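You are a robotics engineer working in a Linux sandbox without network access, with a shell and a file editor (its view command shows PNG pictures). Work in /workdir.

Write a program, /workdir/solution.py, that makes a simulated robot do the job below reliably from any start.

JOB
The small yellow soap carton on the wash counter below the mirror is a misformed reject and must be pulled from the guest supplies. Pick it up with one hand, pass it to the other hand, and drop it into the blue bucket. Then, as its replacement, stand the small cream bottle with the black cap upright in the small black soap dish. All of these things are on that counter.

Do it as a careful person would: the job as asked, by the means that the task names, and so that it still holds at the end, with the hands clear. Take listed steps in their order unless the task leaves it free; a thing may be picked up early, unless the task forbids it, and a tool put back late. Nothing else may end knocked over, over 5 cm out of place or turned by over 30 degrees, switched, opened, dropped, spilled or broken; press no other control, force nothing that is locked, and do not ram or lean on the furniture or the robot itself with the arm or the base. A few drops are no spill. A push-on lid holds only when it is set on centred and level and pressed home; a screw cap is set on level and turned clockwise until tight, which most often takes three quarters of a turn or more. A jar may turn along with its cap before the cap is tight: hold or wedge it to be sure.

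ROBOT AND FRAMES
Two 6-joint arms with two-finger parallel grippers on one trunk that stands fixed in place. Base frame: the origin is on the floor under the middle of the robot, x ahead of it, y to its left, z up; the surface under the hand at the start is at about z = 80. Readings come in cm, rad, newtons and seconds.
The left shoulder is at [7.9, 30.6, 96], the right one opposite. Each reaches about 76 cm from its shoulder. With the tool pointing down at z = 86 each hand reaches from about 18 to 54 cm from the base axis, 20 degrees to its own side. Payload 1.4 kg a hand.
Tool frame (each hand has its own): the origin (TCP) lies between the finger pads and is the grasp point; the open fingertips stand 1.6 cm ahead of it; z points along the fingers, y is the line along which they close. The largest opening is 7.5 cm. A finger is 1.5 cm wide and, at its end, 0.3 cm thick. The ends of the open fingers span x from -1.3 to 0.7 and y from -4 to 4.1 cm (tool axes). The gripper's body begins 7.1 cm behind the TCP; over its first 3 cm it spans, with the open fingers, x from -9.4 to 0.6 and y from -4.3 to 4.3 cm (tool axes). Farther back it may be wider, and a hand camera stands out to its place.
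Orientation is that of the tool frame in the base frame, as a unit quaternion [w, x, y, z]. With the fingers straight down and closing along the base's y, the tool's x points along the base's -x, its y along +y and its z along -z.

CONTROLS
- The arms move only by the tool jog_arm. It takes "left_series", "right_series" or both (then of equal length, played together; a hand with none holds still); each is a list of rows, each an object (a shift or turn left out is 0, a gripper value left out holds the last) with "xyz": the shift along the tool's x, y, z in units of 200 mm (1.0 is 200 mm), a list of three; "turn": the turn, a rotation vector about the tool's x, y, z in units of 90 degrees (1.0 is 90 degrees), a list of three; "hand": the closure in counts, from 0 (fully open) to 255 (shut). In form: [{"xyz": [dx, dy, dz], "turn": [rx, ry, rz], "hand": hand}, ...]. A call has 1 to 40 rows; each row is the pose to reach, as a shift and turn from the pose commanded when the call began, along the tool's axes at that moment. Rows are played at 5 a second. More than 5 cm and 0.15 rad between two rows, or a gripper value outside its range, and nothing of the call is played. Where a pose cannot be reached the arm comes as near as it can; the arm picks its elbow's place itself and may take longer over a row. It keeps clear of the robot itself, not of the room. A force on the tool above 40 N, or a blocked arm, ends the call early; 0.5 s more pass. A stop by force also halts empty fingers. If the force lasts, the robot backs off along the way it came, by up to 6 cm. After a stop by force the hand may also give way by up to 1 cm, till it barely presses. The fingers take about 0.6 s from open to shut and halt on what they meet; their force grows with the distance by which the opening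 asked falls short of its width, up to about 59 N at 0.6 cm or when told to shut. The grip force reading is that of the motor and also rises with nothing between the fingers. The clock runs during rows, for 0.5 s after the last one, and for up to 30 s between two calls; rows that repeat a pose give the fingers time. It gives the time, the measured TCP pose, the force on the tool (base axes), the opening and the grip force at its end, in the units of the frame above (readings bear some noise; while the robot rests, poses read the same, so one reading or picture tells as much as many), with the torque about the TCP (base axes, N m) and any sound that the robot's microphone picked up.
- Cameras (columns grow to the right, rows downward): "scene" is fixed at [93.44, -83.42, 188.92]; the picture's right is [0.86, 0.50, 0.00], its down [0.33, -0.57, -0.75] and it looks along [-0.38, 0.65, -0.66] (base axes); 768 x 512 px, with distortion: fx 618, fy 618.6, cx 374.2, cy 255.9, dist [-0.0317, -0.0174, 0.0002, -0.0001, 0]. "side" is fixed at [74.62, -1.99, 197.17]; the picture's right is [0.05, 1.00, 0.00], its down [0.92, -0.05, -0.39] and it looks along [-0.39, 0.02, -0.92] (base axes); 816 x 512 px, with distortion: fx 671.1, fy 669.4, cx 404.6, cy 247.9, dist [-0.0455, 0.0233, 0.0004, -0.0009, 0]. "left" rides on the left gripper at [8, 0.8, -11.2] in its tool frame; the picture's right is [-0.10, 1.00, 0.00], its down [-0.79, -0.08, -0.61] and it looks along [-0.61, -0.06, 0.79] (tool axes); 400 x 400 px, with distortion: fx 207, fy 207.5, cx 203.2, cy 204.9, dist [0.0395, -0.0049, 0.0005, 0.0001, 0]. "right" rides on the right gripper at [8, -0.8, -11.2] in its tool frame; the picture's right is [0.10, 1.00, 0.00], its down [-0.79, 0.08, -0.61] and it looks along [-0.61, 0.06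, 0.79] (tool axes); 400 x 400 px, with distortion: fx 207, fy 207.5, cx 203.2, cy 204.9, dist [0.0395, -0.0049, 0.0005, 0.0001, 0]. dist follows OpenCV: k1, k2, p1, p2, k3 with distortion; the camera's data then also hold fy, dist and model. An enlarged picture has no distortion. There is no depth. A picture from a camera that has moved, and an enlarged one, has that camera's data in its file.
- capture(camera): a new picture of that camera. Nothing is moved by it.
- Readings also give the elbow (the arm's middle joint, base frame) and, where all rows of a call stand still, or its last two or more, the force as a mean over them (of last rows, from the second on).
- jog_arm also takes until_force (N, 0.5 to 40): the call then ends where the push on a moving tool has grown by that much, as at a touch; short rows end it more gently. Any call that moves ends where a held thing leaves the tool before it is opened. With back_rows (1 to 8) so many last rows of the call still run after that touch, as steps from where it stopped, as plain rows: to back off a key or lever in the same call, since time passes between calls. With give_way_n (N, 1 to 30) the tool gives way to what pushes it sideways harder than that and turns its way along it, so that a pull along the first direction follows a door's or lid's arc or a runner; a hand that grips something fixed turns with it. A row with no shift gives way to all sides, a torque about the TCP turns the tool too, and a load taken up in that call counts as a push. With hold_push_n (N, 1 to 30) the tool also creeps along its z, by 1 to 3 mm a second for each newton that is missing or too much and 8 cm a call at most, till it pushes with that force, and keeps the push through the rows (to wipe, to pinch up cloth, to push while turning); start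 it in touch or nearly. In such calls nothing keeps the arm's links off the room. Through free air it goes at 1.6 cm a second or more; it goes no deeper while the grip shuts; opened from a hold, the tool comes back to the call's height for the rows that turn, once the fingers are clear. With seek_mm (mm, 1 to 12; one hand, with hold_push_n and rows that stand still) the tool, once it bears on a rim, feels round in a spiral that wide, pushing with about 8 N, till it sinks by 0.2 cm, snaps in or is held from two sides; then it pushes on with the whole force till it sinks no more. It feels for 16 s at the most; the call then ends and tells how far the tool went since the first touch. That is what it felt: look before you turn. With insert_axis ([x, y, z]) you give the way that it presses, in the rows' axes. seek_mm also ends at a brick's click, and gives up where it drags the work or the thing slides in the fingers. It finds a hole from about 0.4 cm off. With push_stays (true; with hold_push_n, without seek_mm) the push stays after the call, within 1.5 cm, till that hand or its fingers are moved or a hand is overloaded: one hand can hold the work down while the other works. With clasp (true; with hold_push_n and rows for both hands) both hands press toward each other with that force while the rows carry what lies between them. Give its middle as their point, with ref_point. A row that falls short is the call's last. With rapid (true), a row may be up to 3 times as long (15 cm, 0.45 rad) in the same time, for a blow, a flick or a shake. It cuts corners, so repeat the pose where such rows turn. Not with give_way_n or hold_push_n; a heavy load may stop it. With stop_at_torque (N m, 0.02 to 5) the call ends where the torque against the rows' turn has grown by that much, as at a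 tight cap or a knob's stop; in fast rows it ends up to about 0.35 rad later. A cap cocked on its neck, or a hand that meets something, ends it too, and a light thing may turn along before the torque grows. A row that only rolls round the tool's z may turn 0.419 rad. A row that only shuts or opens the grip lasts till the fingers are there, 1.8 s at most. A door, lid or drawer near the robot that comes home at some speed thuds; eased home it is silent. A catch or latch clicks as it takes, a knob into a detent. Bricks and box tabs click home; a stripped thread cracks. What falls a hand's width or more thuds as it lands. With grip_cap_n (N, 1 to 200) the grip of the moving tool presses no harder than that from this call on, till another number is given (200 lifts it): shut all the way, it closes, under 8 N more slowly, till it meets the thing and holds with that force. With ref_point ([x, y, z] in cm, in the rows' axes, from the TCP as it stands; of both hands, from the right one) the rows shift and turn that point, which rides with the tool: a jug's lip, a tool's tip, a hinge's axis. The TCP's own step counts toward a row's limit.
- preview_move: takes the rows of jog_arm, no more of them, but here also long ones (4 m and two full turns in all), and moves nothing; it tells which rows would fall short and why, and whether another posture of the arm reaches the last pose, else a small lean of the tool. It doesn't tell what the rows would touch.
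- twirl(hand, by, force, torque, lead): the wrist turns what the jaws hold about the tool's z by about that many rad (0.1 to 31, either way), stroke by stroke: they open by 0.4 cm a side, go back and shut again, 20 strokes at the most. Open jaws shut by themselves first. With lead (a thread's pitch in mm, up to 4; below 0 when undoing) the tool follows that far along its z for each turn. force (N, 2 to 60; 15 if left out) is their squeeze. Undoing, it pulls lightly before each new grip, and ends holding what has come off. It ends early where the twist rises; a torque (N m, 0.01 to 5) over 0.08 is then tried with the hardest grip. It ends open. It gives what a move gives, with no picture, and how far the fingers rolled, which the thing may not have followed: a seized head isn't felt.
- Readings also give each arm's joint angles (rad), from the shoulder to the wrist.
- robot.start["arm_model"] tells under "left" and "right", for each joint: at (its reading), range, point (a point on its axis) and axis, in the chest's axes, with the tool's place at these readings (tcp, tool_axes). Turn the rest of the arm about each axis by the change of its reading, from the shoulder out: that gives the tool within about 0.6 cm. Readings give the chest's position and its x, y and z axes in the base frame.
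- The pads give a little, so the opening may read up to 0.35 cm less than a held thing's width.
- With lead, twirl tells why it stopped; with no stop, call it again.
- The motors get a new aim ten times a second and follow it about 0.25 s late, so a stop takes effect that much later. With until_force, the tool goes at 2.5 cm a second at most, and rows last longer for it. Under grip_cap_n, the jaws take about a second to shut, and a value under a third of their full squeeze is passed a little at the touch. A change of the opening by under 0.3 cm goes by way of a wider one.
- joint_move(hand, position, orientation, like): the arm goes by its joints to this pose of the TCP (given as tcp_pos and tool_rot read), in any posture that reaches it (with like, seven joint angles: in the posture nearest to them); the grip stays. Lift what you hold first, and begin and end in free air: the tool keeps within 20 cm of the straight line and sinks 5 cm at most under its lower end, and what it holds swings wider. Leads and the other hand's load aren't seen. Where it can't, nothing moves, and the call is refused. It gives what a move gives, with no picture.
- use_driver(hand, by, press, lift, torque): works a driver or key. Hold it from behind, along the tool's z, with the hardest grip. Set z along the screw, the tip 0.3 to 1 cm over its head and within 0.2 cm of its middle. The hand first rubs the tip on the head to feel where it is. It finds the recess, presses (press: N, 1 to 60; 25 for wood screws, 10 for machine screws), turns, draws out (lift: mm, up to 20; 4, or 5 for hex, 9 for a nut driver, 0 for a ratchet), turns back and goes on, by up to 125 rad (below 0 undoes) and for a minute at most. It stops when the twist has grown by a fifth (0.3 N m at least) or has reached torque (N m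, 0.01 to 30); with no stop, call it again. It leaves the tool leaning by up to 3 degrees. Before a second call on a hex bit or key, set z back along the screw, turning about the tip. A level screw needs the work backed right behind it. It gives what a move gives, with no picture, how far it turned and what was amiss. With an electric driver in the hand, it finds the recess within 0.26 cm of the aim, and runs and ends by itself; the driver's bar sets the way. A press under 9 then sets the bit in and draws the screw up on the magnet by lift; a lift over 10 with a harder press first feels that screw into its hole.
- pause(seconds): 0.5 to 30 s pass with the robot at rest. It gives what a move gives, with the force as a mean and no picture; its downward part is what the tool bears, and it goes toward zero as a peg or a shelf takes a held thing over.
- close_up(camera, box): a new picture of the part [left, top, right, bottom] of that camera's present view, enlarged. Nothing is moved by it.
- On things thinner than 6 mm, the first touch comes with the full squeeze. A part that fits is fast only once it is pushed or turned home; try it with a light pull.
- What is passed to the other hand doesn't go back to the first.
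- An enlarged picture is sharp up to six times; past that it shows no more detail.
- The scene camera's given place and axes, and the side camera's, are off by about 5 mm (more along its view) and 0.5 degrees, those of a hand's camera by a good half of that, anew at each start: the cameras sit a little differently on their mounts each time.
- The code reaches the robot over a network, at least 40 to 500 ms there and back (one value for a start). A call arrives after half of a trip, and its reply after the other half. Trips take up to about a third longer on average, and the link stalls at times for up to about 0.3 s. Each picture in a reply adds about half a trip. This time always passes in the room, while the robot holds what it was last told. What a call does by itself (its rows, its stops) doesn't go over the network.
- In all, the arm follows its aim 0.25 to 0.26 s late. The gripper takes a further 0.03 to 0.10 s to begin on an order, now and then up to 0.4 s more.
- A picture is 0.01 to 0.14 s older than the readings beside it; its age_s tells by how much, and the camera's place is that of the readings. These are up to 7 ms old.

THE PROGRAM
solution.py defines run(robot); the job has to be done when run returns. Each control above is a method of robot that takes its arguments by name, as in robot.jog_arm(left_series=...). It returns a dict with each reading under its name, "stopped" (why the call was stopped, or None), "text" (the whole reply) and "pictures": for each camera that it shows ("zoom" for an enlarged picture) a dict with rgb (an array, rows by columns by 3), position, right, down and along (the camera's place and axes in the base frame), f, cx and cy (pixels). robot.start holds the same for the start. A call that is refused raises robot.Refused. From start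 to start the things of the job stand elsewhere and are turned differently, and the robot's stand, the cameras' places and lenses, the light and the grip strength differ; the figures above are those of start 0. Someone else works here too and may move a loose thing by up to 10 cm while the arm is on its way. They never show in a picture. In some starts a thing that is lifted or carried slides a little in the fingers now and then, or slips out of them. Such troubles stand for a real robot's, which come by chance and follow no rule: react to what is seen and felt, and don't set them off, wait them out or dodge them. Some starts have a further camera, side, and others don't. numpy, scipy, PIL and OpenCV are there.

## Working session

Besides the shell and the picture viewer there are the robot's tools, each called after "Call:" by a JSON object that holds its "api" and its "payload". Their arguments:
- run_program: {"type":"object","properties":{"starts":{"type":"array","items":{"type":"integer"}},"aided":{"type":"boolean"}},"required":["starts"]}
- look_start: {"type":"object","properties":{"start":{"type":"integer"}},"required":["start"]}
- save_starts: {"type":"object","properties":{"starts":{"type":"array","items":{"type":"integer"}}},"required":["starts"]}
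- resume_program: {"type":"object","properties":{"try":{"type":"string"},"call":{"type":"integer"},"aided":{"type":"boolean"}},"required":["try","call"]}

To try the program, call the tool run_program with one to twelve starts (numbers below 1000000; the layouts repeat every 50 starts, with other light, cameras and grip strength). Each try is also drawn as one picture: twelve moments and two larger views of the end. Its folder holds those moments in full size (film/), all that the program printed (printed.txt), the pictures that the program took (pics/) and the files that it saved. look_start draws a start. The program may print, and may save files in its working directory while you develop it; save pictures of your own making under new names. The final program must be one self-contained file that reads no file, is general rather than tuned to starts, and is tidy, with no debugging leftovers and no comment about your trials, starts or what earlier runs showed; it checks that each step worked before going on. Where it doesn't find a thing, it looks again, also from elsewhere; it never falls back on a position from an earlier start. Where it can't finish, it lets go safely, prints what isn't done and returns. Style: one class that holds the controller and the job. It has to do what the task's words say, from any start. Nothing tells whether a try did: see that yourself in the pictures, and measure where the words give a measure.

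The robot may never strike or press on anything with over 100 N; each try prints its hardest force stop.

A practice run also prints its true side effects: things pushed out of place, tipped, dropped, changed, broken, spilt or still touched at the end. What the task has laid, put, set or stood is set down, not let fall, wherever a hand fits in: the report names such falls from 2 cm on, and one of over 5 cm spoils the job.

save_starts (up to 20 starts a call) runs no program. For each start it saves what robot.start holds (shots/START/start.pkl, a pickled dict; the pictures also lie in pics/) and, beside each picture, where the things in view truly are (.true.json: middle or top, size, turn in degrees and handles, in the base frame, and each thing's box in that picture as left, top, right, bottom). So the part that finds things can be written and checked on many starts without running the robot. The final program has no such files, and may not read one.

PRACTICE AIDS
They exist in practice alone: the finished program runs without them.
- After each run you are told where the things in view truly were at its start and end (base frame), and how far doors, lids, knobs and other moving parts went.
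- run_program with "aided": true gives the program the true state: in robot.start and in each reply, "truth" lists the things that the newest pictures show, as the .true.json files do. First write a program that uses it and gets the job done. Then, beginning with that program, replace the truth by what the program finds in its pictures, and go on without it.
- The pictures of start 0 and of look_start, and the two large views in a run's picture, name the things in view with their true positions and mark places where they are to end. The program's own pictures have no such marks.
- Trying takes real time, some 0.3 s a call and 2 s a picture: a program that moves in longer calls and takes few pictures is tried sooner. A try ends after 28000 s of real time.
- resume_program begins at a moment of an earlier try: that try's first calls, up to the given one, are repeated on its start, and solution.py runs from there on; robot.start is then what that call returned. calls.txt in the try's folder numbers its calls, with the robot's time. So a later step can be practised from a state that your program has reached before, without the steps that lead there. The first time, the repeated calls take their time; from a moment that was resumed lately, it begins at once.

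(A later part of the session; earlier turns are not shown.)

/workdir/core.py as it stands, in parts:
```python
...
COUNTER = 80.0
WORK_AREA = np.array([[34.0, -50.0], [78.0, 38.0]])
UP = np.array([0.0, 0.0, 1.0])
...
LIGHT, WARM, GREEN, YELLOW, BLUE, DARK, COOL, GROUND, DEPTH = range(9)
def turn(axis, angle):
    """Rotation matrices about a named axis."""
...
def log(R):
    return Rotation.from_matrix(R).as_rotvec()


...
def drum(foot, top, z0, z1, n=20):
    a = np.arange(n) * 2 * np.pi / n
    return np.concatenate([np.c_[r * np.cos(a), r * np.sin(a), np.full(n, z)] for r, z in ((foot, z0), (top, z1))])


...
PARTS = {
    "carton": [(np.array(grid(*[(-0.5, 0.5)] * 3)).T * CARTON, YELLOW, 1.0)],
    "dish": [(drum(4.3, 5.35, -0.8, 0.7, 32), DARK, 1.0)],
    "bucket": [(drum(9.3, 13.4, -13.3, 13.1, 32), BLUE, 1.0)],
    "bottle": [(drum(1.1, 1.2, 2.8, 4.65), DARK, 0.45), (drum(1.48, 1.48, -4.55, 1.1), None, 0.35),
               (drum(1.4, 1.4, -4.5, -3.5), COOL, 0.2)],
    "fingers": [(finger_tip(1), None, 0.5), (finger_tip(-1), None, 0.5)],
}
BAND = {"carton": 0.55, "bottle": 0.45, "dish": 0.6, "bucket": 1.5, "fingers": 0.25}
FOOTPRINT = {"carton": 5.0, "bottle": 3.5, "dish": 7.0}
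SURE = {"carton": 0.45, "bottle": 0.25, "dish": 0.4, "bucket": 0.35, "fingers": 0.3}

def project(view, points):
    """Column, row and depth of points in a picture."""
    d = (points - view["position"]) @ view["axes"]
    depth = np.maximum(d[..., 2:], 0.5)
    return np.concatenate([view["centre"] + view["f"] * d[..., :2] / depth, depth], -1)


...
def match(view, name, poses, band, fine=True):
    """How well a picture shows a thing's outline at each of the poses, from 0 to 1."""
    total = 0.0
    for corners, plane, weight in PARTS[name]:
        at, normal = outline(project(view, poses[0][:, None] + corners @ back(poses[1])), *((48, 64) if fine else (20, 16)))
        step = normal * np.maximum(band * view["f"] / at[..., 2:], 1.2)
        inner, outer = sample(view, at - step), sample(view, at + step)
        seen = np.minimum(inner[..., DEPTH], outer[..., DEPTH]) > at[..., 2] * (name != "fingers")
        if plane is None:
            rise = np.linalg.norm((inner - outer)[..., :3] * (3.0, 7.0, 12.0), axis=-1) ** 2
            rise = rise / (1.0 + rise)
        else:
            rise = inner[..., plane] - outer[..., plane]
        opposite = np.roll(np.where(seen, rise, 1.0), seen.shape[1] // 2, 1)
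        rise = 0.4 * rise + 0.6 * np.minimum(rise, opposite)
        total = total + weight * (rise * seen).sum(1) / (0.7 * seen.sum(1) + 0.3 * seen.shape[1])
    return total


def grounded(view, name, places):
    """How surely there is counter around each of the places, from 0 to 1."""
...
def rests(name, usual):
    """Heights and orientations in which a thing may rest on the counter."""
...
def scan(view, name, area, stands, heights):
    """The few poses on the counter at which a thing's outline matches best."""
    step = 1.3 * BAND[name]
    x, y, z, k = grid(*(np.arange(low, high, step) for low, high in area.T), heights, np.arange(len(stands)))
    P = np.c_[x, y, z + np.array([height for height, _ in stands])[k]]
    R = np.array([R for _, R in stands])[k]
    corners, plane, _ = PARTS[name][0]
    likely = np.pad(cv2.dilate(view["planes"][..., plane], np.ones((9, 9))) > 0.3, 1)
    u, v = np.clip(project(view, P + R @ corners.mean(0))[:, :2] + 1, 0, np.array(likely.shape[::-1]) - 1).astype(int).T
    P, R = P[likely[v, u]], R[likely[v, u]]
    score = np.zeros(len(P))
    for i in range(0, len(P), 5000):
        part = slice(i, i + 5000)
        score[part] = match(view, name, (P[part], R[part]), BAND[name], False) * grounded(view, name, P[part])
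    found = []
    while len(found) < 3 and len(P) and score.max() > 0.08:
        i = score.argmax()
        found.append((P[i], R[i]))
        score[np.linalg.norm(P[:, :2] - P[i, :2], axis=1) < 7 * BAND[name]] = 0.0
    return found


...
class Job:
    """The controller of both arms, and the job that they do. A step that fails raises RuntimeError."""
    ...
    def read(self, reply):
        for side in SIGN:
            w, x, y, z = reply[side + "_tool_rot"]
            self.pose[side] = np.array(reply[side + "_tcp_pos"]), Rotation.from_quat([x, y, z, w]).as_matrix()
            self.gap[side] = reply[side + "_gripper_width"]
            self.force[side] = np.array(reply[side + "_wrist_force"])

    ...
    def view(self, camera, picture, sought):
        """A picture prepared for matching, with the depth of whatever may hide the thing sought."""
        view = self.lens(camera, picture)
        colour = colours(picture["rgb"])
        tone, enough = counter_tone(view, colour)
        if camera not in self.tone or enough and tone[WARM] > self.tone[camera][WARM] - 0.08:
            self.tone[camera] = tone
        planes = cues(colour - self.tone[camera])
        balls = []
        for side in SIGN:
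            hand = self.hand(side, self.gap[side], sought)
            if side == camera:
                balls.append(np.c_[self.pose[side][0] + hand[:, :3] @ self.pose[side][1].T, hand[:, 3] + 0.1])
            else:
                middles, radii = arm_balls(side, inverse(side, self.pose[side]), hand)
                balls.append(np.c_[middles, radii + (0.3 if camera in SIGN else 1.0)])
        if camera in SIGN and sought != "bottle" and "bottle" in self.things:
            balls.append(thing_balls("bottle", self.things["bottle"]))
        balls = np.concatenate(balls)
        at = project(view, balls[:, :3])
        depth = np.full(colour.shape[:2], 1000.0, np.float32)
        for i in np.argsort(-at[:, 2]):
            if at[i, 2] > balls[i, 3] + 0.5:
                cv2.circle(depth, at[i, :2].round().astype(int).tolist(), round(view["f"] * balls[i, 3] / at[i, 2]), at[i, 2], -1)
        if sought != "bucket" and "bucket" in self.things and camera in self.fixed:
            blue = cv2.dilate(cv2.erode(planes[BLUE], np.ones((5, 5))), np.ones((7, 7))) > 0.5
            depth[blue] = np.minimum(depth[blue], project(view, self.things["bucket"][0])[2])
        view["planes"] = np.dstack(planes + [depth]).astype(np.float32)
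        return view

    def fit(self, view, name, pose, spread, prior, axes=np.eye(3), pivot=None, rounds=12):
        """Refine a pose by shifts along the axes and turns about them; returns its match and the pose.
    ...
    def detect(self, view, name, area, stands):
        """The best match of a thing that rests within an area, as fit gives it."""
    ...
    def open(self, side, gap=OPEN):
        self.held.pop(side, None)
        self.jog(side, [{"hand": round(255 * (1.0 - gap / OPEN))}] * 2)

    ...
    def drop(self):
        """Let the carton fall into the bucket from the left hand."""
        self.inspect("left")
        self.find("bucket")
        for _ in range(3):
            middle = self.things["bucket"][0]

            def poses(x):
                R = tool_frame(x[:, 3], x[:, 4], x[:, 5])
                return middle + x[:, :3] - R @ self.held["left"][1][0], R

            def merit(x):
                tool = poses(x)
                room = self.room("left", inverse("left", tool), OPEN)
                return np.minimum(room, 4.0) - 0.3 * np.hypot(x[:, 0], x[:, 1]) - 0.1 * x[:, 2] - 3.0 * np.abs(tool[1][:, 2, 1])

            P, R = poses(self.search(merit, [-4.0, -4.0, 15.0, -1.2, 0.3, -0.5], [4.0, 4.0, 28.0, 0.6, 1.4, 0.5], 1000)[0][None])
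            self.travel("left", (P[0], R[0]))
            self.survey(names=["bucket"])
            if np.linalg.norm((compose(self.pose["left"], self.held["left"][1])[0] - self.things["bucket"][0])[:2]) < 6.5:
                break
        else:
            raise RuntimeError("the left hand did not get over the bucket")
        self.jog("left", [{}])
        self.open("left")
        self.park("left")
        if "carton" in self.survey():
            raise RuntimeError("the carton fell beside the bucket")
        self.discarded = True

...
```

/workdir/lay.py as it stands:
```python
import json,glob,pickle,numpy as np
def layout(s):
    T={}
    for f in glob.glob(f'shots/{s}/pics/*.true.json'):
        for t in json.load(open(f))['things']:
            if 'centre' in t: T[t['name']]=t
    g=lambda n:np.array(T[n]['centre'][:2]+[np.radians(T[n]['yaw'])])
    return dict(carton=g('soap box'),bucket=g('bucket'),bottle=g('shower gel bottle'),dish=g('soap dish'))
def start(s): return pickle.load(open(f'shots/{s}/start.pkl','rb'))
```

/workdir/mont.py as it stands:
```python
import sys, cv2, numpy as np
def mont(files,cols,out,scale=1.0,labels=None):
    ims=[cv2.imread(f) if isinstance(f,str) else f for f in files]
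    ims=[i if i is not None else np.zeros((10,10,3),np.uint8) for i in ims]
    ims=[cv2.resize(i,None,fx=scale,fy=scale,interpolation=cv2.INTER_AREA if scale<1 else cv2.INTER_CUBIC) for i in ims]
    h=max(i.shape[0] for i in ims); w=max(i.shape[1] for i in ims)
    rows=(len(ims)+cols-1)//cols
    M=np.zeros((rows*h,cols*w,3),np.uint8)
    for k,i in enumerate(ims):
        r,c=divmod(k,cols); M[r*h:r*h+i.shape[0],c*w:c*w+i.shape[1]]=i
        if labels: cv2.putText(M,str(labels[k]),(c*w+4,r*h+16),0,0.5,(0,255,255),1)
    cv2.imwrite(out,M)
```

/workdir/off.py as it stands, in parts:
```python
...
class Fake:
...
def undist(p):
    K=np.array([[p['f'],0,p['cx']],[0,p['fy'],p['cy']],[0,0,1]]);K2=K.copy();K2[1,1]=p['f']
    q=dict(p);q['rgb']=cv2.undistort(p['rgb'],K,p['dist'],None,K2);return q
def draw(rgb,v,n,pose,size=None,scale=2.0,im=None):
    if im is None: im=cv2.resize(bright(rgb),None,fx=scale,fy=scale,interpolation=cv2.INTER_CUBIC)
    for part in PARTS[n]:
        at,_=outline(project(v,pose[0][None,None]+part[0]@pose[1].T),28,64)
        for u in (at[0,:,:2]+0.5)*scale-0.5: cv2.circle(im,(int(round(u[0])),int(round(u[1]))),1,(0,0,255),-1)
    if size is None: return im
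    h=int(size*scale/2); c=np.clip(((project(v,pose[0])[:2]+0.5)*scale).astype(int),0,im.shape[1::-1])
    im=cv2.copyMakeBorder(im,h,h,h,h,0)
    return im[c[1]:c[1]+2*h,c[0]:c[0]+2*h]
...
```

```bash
        if OPTS.get('noside') and 'side' in s.fixed: s.fixed.remove('side')
        jog = robot.jog_arm
        def spy(**k):
            r = jog(**k); s.t = r['time_s']; s.last = r
            extra = {a: b for a, b in r.items() if not any(a.endswith(e) for e in ('_pos', '_rot', '_force', '_moment', '_width', 'angles', '_elbow', 'pictures', 'text', 'time_s', 'position', 'axes', 'truth')) and b}
            if extra: s.say('  reply', extra)
            return r
        close = robot.close_up
        def spy2(**k):
            r = close(**k); s.truth = r.get('truth'); return r
        class R: pass
        s.robot = R(); s.robot.jog_arm = spy; s.robot.close_up = spy2; s.robot.Refused = robot.Refused; s.robot.start = robot.start
        s.robot.pause = robot.pause

    def say(s, *a): s.lines.append(f'{s.t:6.1f} ' + ' '.join(str(x) for x in a))
    lines = []

    def picture(s, camera):
        p = super().picture(camera)
        s.pics.append(dict(cam=camera, pic=p, t=s.t, pose=dict(s.pose), gap=dict(s.gap), held=dict(s.held), things=dict(s.things), mount=dict(s.mount), tone=dict(s.tone), truth=s.truth))
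        p['index'] = len(s.pics) - 1
        return p

    def view(s, camera, picture, sought):
        v = super().view(camera, picture, sought); v['index'] = picture['index']; return v

    def note(s, view, name, r, how):
        if r[1] is None: s.say(f'  {how} #{view["index"]} {view["camera"]} {name} none'); return
        s.fits.append(dict(index=view['index'], name=name, score=r[0], pose=r[1], how=how, lens={k: v for k, v in view.items() if k != 'planes'}))
        T = [t for t in s.pics[view['index']]['truth'] or [] if t['name'] == NAMES.get(name) and 'centre' in t]
        err = r[2][0] - T[0]['centre'] if T else ''
        s.say(f'  {how} #{view["index"]} {view["camera"]} {name} {r[0]:.2f}', r[2][0], 'err', err, 'swing', np.degrees(log(r[1][1] @ r[2][1].T)).round(1))

    depth = 0
    def detect(s, view, name, *a):
        s.depth += 1; r = super().detect(view, name, *a); s.depth -= 1; s.note(view, name, r, 'detect'); return r

    def fit(s, view, name, *a, **k):
        r = super().fit(view, name, *a, **k)
        if not s.depth: s.note(view, name, r, 'fit')
        return r

    def move(s, side, target, *a, **k):
        try: super().move(side, target, *a, **k)
        finally: s.say('  move', side, 'at', s.pose[side][0], 'off', s.pose[side][0] - target[0], '%.1f' % np.degrees(apart(s.pose[side], target)[1]), 'F', s.force[side])


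def wrap(name):
    def f(s, *a, **k):
        s.say(name, *[x if isinstance(x, (str, float)) else (x[0], 'z', x[1][:, 2]) if isinstance(x, tuple) and len(x) == 2 and hasattr(x[1], 'shape') else '' for x in a])
        try: r = getattr(Job, name)(s, *a, **k)
        except RuntimeError as e:
            if not hasattr(e, 'said'): e.said = 1; s.say('!!', e)
            raise
        if name in ('grasp', 'open'): s.say('  gap', s.gap)
        if name == 'inspect': s.say('  grip', s.held[a[0]][1][0], np.degrees(log(s.held[a[0]][1][1])).round(0))
        if name == 'calibrate': s.say('  mount', s.mount[a[0]])
        return r
    setattr(Dev, name, f)
for n in 'find pick hand_over drop stand_bottle travel grasp open inspect calibrate close_in recover'.split(): wrap(n)


def run(robot):
    j = Dev(robot)
    try: j.run()
    except Exception: print(traceback.format_exc()[-600:])
    finally:
        open('trace.txt', 'w').write('\n'.join(j.lines) + '\n')
        for p in j.pics: p['pic'] = dict(p['pic'], rgb=cv2.imencode('.png', p['pic']['rgb'])[1])
        pickle.dump(dict(pics=j.pics, fits=j.fits), open('log.pkl', 'wb'))
        print('END', j.t, 'passed', j.passed, 'discarded', j.discarded, 'placed', j.placed, 'pics', len(j.pics))
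E
cat > mk.sh <<'E'
#!/bin/bash
# ./mk.sh dev [opts] | final
if [ "$1" = final ]; then cp core.py solution.py; else cat core.py dev.py | sed "s/^OPTS = dict()/OPTS = dict($2)/" > solution.py; fi
python -c "import solution"
E
chmod +x mk.sh; ./mk.sh dev
cat > t_fixed.py <<'E'
from off import *
for s in range(20):
    st=start(s);L=layout(s);j=Job(Fake(st));line=f'{s:2d}';t=time.time()
    for cam in ['scene','side']:
        pic=undist(st['pictures'][cam])
        for n in ['bucket','carton','bottle','dish']:
            v=j.view(cam,pic,n);b=BAND[n]
            c=[j.fit(v,n,p,[b,b,0,0,0,.2],[9]*6,rounds=5) for p in scan(v,n,WORK_AREA,rests(n,True),(0.,))]
            c=sorted([(x[0]*grounded(v,n,x[1][0][None])[0],x[1]) for x in c],key=lambda x:-x[0])
            tr=[x for x in c if np.hypot(*(x[1][0][:2]-L[n][:2]))<4]; o=[x for x in c if np.hypot(*(x[1][0][:2]-L[n][:2]))>=4]
            a,b=tr[0][0] if tr else 0,o[0][0] if o else 0
            line+=f' |{n[:3]} {a:.2f}/{b:.2f}'+('!' if a<=b else ' ')
            if n=='bucket': j.things[n]=c[0][1]
    print(line,f'{time.time()-t:.1f}')
E
python t_fixed.py
```

```text
 0 |buc 0.89/0.16  |car 0.61/0.08  |bot 0.39/0.21  |dis 0.64/0.18  |buc 0.93/0.06  |car 0.93/0.00  |bot 0.40/0.28  |dis 0.71/0.19  1.8
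 1 |buc 0.84/0.19  |car 0.75/0.00  |bot 0.47/0.09  |dis 0.50/0.18  |buc 0.87/0.00  |car 0.86/0.08  |bot 0.40/0.25  |dis 0.00/0.12! 2.0
 2 |buc 0.78/0.15  |car 0.63/0.00  |bot 0.30/0.36! |dis 0.59/0.43  |buc 0.90/0.13  |car 0.93/0.00  |bot 0.54/0.38  |dis 0.84/0.12  2.2
 3 |buc 0.90/0.00  |car 0.85/0.07  |bot 0.39/0.28  |dis 0.59/0.37  |buc 0.89/0.00  |car 0.86/0.00  |bot 0.68/0.32  |dis 0.70/0.18  2.1
 4 |buc 0.92/0.08  |car 0.71/0.00  |bot 0.41/0.29  |dis 0.65/0.33  |buc 0.93/0.01  |car 0.91/0.00  |bot 0.47/0.29  |dis 0.82/0.22  2.0
 5 |buc 0.91/0.07  |car 0.85/0.00  |bot 0.36/0.29  |dis 0.68/0.39  |buc 0.82/0.12  |car 0.91/0.00  |bot 0.38/0.27  |dis 0.90/0.44  2.1
 6 |buc 0.89/0.00  |car 0.76/0.00  |bot 0.34/0.24  |dis 0.80/0.26  |buc 0.78/0.11  |car 0.86/0.00  |bot 0.41/0.18  |dis 0.69/0.13  2.0
 7 |buc 0.80/0.12  |car 0.92/0.00  |bot 0.42/0.33  |dis 0.84/0.15  |buc 0.86/0.03  |car 0.81/0.00  |bot 0.48/0.34  |dis 0.70/0.37  1.9
 8 |buc 0.82/0.11  |car 0.68/0.13  |bot 0.49/0.24  |dis 0.44/0.17  |buc 0.93/0.00  |car 0.94/0.00  |bot 0.44/0.27  |dis 0.87/0.15  1.9
 9 |buc 0.97/0.12  |car 0.77/0.00  |bot 0.45/0.21  |dis 0.00/0.22! |buc 0.91/0.00  |car 0.97/0.00  |bot 0.76/0.22  |dis 0.78/0.04  1.9
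10 |buc 0.84/0.28  |car 0.59/0.08  |bot 0.35/0.25  |dis 0.56/0.39  |buc 0.79/0.00  |car 0.72/0.00  |bot 0.41/0.30  |dis 0.86/0.21  2.1
11 |buc 0.87/0.11  |car 0.49/0.00  |bot 0.31/0.29  |dis 0.00/0.27! |buc 0.93/0.00  |car 0.94/0.00  |bot 0.39/0.27  |dis 0.98/0.07  1.9
12 |buc 0.84/0.14  |car 0.26/0.23  |bot 0.33/0.27  |dis 0.72/0.20  |buc 0.84/0.02  |car 0.63/0.45  |bot 0.55/0.34  |dis 0.56/0.18  2.0
13 |buc 0.57/0.09  |car 0.81/0.00  |bot 0.35/0.34  |dis 0.62/0.10  |buc 0.75/0.03  |car 0.92/0.00  |bot 0.34/0.28  |dis 0.69/0.29  1.9
14 |buc 0.72/0.00  |car 0.94/0.00  |bot 0.42/0.08  |dis 0.80/0.25  |buc 0.87/0.05  |car 0.95/0.00  |bot 0.34/0.26  |dis 0.73/0.25  2.1
15 |buc 0.78/0.07  |car 0.74/0.12  |bot 0.32/0.25  |dis 0.00/0.37! |buc 0.85/0.11  |car 0.79/0.00  |bot 0.22/0.30! |dis 0.96/0.28  2.0
16 |buc 0.79/0.11  |car 0.54/0.00  |bot 0.34/0.20  |dis 0.57/0.23  |buc 0.87/0.00  |car 0.81/0.00  |bot 0.53/0.23  |dis 0.80/0.15  1.8
17 |buc 0.87/0.08  |car 0.76/0.00  |bot 0.32/0.27  |dis 0.68/0.30  |buc 0.82/0.00  |car 0.76/0.00  |bot 0.43/0.19  |dis 0.81/0.26  1.9
18 |buc 0.92/0.08  |car 0.88/0.00  |bot 0.36/0.19  |dis 0.55/0.30  |buc 0.85/0.00  |car 0.90/0.00  |bot 0.45/0.39  |dis 0.87/0.41  2.0
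19 |buc 0.75/0.08  |car 0.89/0.00  |bot 0.35/0.24  |dis 0.66/0.40  |buc 0.75/0.00  |car 0.73/0.00  |bot 0.44/0.33  |dis 0.73/0.21  1.9
```

```bash
cd /workdir && cat > t_fix2.py <<'E'
from off import *
ims=[];lab=[]
n=sys.argv[1]
for s in range(20):
    st=start(s);L=layout(s);j=Job(Fake(st));j.things['bucket']=(np.r_[L['bucket'][:2],93.3],np.eye(3))
    for cam in ['scene','side']:
        pic=undist(st['pictures'][cam]);v=j.view(cam,pic,n);b=BAND[n]
        c=[j.fit(v,n,p,[b,b,0,0,0,.2],[9]*6,rounds=5) for p in scan(v,n,WORK_AREA,rests(n,True),(0.,))]
        c=sorted([(x[0]*grounded(v,n,x[1][0][None])[0],x[1]) for x in c],key=lambda x:-x[0])
        tr=[x for x in c if np.hypot(*(x[1][0][:2]-L[n][:2]))<4]; o=[x for x in c if np.hypot(*(x[1][0][:2]-L[n][:2]))>=4]
        for k in (tr,o):
            if k: im=draw(pic['rgb'],v,n,k[0][1],50 if n!='dish' else 75,3 if n!='dish' else 2)
            else: im=np.zeros((150,150,3),np.uint8)
            ims.append(im);lab.append(f'{s}{cam[:2]} {k[0][0]:.2f}' if k else '')
mont(ims,12,'v/m1.png',0.85,lab)
E
python t_fix2.py bottle
```

```text
(no output)
```

View /workdir/v/m1.png

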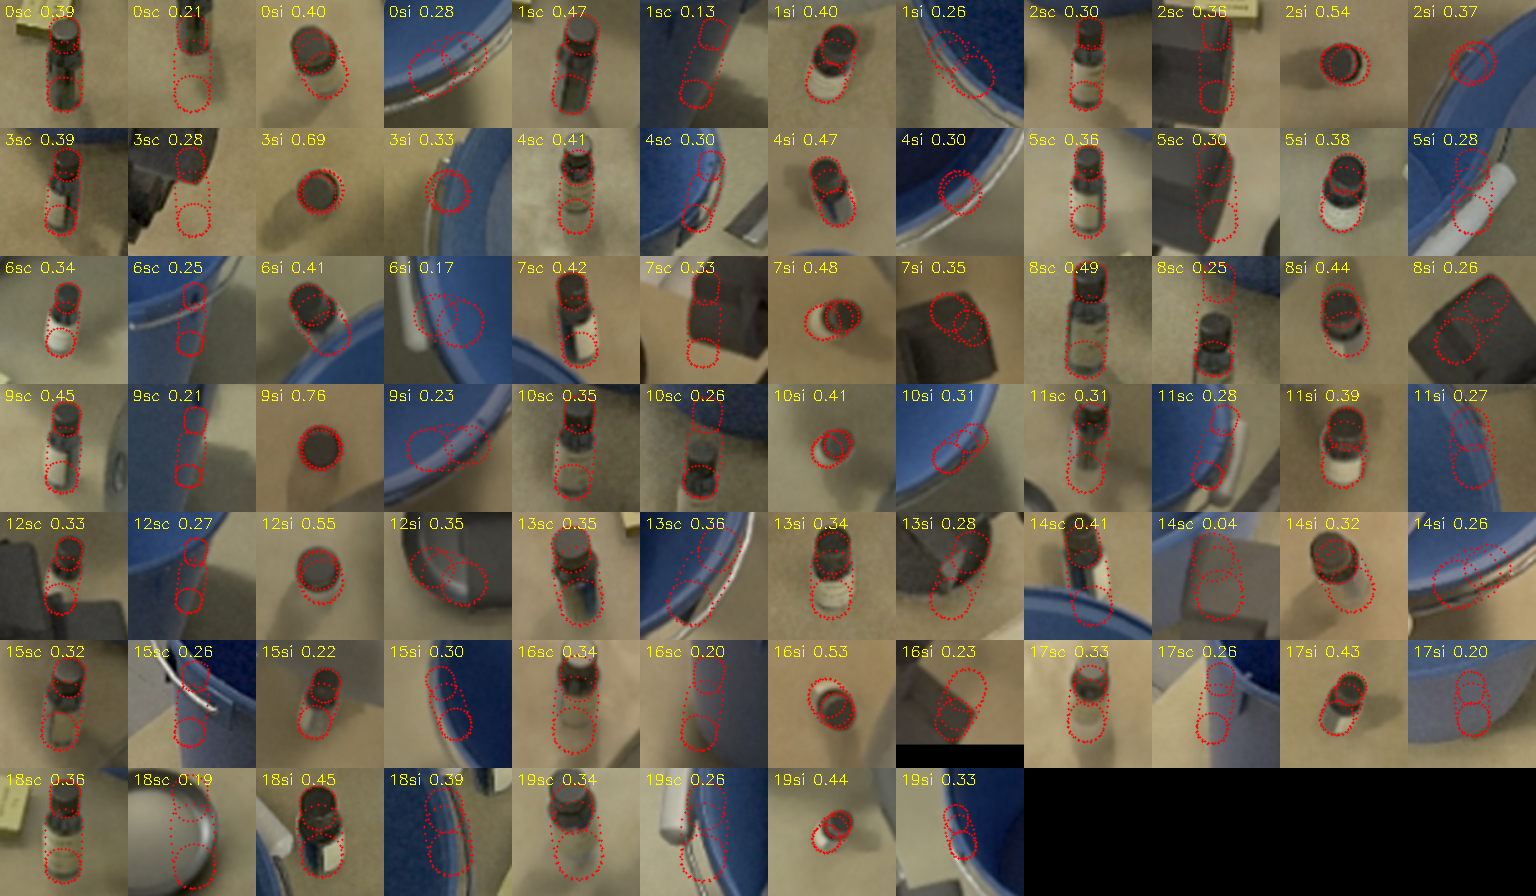

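```bash
cd /workdir && python - <<'E'
s=open('core.py').read()
s=s.replace("np.roll(np.where(seen, rise, 1.0), seen.shape[1] // 2, 1)","np.roll(np.where(seen, rise, 0.6 * rise.mean(1, where=None or True, keepdims=True)), seen.shape[1] // 2, 1)")
s=s.replace('''        opposite = np.roll(np.where(seen, rise, 0.6 * rise.mean(1, where=None or True, keepdims=True)), seen.shape[1] // 2, 1)
        rise = 0.4 * rise + 0.6 * np.minimum(rise, opposite)
        total = total + weight * (rise * seen).sum(1) / (0.7 * seen.sum(1) + 0.3 * seen.shape[1])
''','''        rise, half = rise * seen, seen.shape[1] // 2
        paired = np.minimum(rise, np.roll(rise, half, 1)).sum(1) / ((seen & np.roll(seen, half, 1)).sum(1) + 1.0)
        share = seen.mean(1) / (0.7 * seen.mean(1) + 0.3)
        total = total + weight * share * (0.5 * rise.sum(1) / (seen.sum(1) + 1.0) + 0.5 * paired)
''')
s=s.replace('''            blue = cv2.dilate(cv2.erode(planes[BLUE], np.ones((5, 5))), np.ones((7, 7))) > 0.5
            depth[blue] = np.minimum(depth[blue], project(view, self.things["bucket"][0])[2])
''','''            middle = self.things["bucket"][0]
            hull = cv2.convexHull(project(view, middle + drum(9.5, 15.0, -13.3, 13.3))[:, :2].astype(np.int32))
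            hidden = cv2.fillConvexPoly(np.zeros(depth.shape, np.uint8), hull, 1) > 0
            depth[hidden] = np.minimum(depth[hidden], project(view, middle + 6.0 * UP)[2])
''')
open('core.py','w').write(s)
E
cat > t_fix3.py <<'E'
from off import *
import os
n=sys.argv[1]
D=[]
for s in range(20):
    st=start(s);L=layout(s);j=Job(Fake(st))
    for cam in ['scene','side']:
        pic=undist(st['pictures'][cam]);j.things={}
        v=j.view(cam,pic,'bucket');j.things['bucket']=j.detect(v,'bucket',WORK_AREA,rests('bucket',True))[2]
        v=j.view(cam,pic,n);D.append((s,cam,v,L))
def test(tag):
    R=[]
    for s,cam,v,L in D:
        b=BAND[n]
        c=[j.fit(v,n,p,[b,b,0,0,0,.2],[9]*6,rounds=5) for p in scan(v,n,WORK_AREA,rests(n,True),(0.,))]
        c=sorted([(x[0]*grounded(v,n,x[1][0][None])[0],x[1]) for x in c],key=lambda x:-x[0])
        tr=[x for x in c if np.hypot(*(x[1][0][:2]-L[n][:2]))<4]; o=[x for x in c if np.hypot(*(x[1][0][:2]-L[n][:2]))>=7]
        R.append([tr[0][0] if tr else 0,o[0][0] if o else 0,np.hypot(*(tr[0][1][0][:2]-L[n][:2])) if tr else 0])
    R=np.array(R)
    print(tag,'true low',np.sort(R[:,0])[:6],'med %.2f'%np.median(R[:,0]),'false high',np.sort(R[:,1])[::-1][:6],'min ratio %.2f'%(R[:,0]/(R[:,1]+1e-6)).min(),'err',np.sort(R[:,2])[::-1][:4],[D[i][:2] for i in np.argsort(R[:,0])[:2]],[D[i][:2] for i in np.argsort(-R[:,1])[:3]])
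test('base')
if n=='bottle':
    cap,body,foot=[p[0] for p in PARTS[n]];top=drum(1.4,1.2,1.0,4.65)
    for tag,parts in dict(top=[(top,DARK,.55),(body,None,.35),(foot,COOL,.1)],top2=[(top,DARK,.7),(body,None,.3)],both=[(cap,DARK,.3),(top,DARK,.3),(body,None,.3),(foot,COOL,.1)]).items():
        for b in (.45,.7):
            PARTS[n]=parts;BAND[n]=b;test(f'{tag} {b}')
E
python t_fix3.py bottle; python t_fix3.py carton; python t_fix3.py dish
```

```text
base true low [0.22 0.25 0.31 0.31 0.33 0.33] med 0.40 false high [0.29 0.23 0.22 0.22 0.22 0.21] min ratio 1.35 err [2.53 2.06 1.96 1.6 ] [(15, 'side'), (12, 'scene')] [(12, 'side'), (0, 'side'), (19, 'scene')]
top 0.45 true low [0.31 0.32 0.36 0.4  0.4  0.48] med 0.58 false high [0.27 0.25 0.25 0.23 0.23 0.23] min ratio 1.69 err [2.1  1.63 1.53 1.23] [(15, 'side'), (16, 'scene')] [(19, 'scene'), (10, 'scene'), (2, 'scene')]
top 0.7 true low [0.39 0.4  0.44 0.51 0.52 0.52] med 0.68 false high [0.41 0.38 0.34 0.33 0.32 0.32] min ratio 1.61 err [2.14 1.62 1.51 1.22] [(16, 'scene'), (15, 'side')] [(12, 'side'), (0, 'scene'), (2, 'scene')]
top2 0.45 true low [0.32 0.35 0.41 0.44 0.48 0.49] med 0.65 false high [0.33 0.29 0.29 0.28 0.27 0.26] min ratio 1.59 err [2.13 1.63 1.54 1.23] [(15, 'side'), (16, 'scene')] [(0, 'scene'), (2, 'scene'), (19, 'scene')]
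top2 0.7 true low [0.4  0.42 0.51 0.56 0.57 0.62] med 0.78 false high [0.44 0.42 0.39 0.38 0.37 0.35] min ratio 1.48 err [2.15 1.62 1.53 1.25] [(15, 'side'), (16, 'scene')] [(0, 'scene'), (12, 'side'), (2, 'scene')]
both 0.45 true low [0.25 0.32 0.33 0.36 0.36 0.41] med 0.50 false high [0.27 0.25 0.23 0.23 0.22 0.21] min ratio 1.64 err [2.49 2.08 1.62 1.54] [(15, 'side'), (17, 'scene')] [(12, 'side'), (0, 'side'), (2, 'scene')]
both 0.7 true low [0.33 0.39 0.43 0.46 0.49 0.49] med 0.61 false high [0.4  0.34 0.32 0.31 0.31 0.31] min ratio 1.55 err [2.49 2.12 1.61 1.52] [(15, 'side'), (16, 'scene')] [(12, 'side'), (10, 'side'), (15, 'scene')]
base true low [0.12 0.41 0.51 0.54 0.59 0.61] med 0.80 false high [0.24 0.2  0.13 0.1  0.08 0.  ] min ratio 0.59 err [1.94 1.92 1.76 1.33] [(12, 'scene'), (12, 'side')] [(12, 'side'), (12, 'scene'), (8, 'scene')]
base true low [0.   0.   0.   0.   0.26 0.33] med 0.67 false high [0.29 0.21 0.2  0.2  0.2  0.19] min ratio -55.85 err [1.94 1.75 1.49 1.4 ] [(1, 'side'), (15, 'scene')] [(4, 'scene'), (10, 'scene'), (5, 'side')]
```

```bash
cd /workdir && python - <<'E'
s=open('core.py').read()
s=s.replace('''    "fingers": [(finger''','''    "bottle from above": [(drum(1.4, 1.2, 1.0, 4.65), DARK, 0.6), (drum(1.48, 1.48, -4.55, 1.1), None, 0.3),
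                          (drum(1.4, 1.4, -4.5, -3.5), COOL, 0.1)],
    "fingers": [(finger''')
s=s.replace("    for corners, plane, weight in PARTS[name]:","    for corners, plane, weight in view[\"parts\"]:")
s=s.replace("    corners, plane, _ = PARTS[name][0]","    corners, plane, _ = view[\"parts\"][0]")
s=s.replace('''        view["planes"] = np.dstack(planes + [depth]).astype(np.float32)
''','''        view["planes"] = np.dstack(planes + [depth]).astype(np.float32)
        steep = sought == "bottle" and view["position"][2] > COUNTER + 22.0 and "right" not in self.held
        view["parts"] = PARTS["bottle from above" if steep else sought]
''')
s=s.replace('''        steep = sought == "bottle" and view["position"][2] > COUNTER + 22.0 and "right" not in self.held
''','''        steep = sought == "bottle" and view["position"][2] > COUNTER + 22.0
''')
s=s.replace('"bottle": 0.25, "dish": 0.4,','"bottle": 0.3, "dish": 0.35,').replace('"carton": 0.45, "bottle": 0.3','"carton": 0.4, "bottle": 0.3')
open('core.py','w').write(s)
E
sed -i "s/for part in PARTS\[n\]:/for part in v.get('parts',PARTS[n]):/" off.py
cat > m1.py <<'E'
from off import *
st=start(12);L=layout(12);j=Job(Fake(st));ims=[];print(L)
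for cam in ['scene','side']:
    pic=undist(st['pictures'][cam]);v=j.view(cam,pic,'carton');T=(np.r_[L['carton'][:2],80.85],turn('z',L['carton'][2]))
    ims.append(draw(pic['rgb'],v,'carton',T,120,3))
    ims.append(draw(np.dstack([v['planes'][...,YELLOW]*255,v['planes'][...,YELLOW]*255,(v['planes'][...,DEPTH]<900)*128]),v,'carton',T,120,3))
mont(ims,4,'v/m1.png',1)
E
python m1.py
```

```text
{'carton': array([ 38.7, -24.7,   2.3]), 'bucket': array([48.4 , 11.6 , -1.71]), 'bottle': array([ 56.2 , -11.9 ,  -1.26]), 'dish': array([ 45.4 , -38.4 ,   1.22])}
```

View /workdir/v/m1.png

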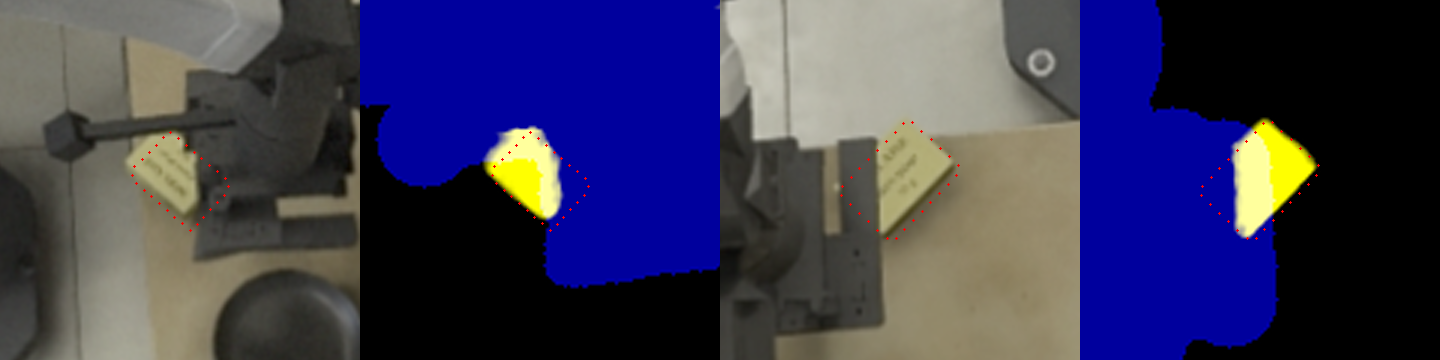

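```bash
cd /workdir && ./mk.sh dev
```

```text
(no output)
```

Call:
{"api": "run_program", "payload": {"starts": [3], "aided": true}}

```text
start 3: the program ran to its end; ended at 294 s after 183 calls; force stops 0; side effects: none; picture: runs/006_start3/film.png
truly, at the start (base frame, cm): soap box middle [54.3, -8.9, 80.8], turned 91.0 degrees; bucket middle [60.6, 20.2, 93.2], turned 84.0 degrees; shower gel bottle middle [64.1, -0.6, 84.5], turned -107.0 degrees; soap dish top [57.2, -34.2, 80.5], turned -59.0 degrees; soap dish middle [57.2, -34.2, 80.8], turned -59.0 degrees; towel ring middle [36.0, -45.0, 67.0], turned to 0.0 degrees (shut 0.0, open 100.0); bottle cap middle [64.1, -0.6, 88.6], turned -107.0 degrees
truly, at the end (base frame, cm): soap box middle [66.9, 19.4, 82.5], turned -13.0 degrees; bucket middle [60.6, 20.2, 93.2], turned 84.0 degrees; shower gel bottle middle [57.1, -34.5, 85.0], turned -101.0 degrees; soap dish top [56.7, -34.1, 80.5], turned -55.0 degrees; bottle cap middle [57.1, -34.5, 89.1], turned -101.0 degrees; towel ring middle [36.0, -45.0, 67.0], turned to 0.0 degrees (shut 0.0, open 100.0); soap dish middle [56.7, -34.1, 80.8], turned -55.0 degrees
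truly, parts that move: towel ring turns from 0 (shut) to 100 (open) degrees: 0 at the start, 0 to 0 on the way, 0 at the end; bucket handle turns from 93 (shut) to -93 (open) degrees: 93 at the start, 93 to 93 on the way, 93 at the end; right cupboard door turns from 0 (shut) to 100 (open) degrees: 0 at the start, 0 to 0 on the way, 0 at the end; basin stopper slides from 0 (shut) to 13 (open) mm: 13 at the start, 13 to 13 on the way, 13 at the end
Setback: the left hand did not get to its place
Setback: the thing has moved
Setback: the right hand does not see the bottle where it was
Setback: the right hand does not see the bottle where it was
()
    ~~~~~~~~~^^
  File "solution.py", line 878, in step
    self.pick("right", "bottle")
    ~~~~~~~~~^^^^^^^^^^^^^^^^^^^
  File "solution.py", line 966, in f
    try: r = getattr(Job, name)(s, *a, **k)
             ~~~~~~~~~~~~~~~~~~^^^^^^^^^^^^
  File "solution.py", line 754, in pick
    self.find(name)
    ~~~~~~~~~^^^^^^
  File "solution.py", line 966, in f
    try: r = getattr(Job, name)(s, *a, **k)
             ~~~~~~~~~~~~~~~~~~^^^^^^^^^^^^
  File "solution.py", line 482, in find
    raise LookupError(f"the {name} is nowhere to be seen")
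LookupError: the bottle is nowhere to be seen

END 293.5 passed True discarded True placed False pics 71
```

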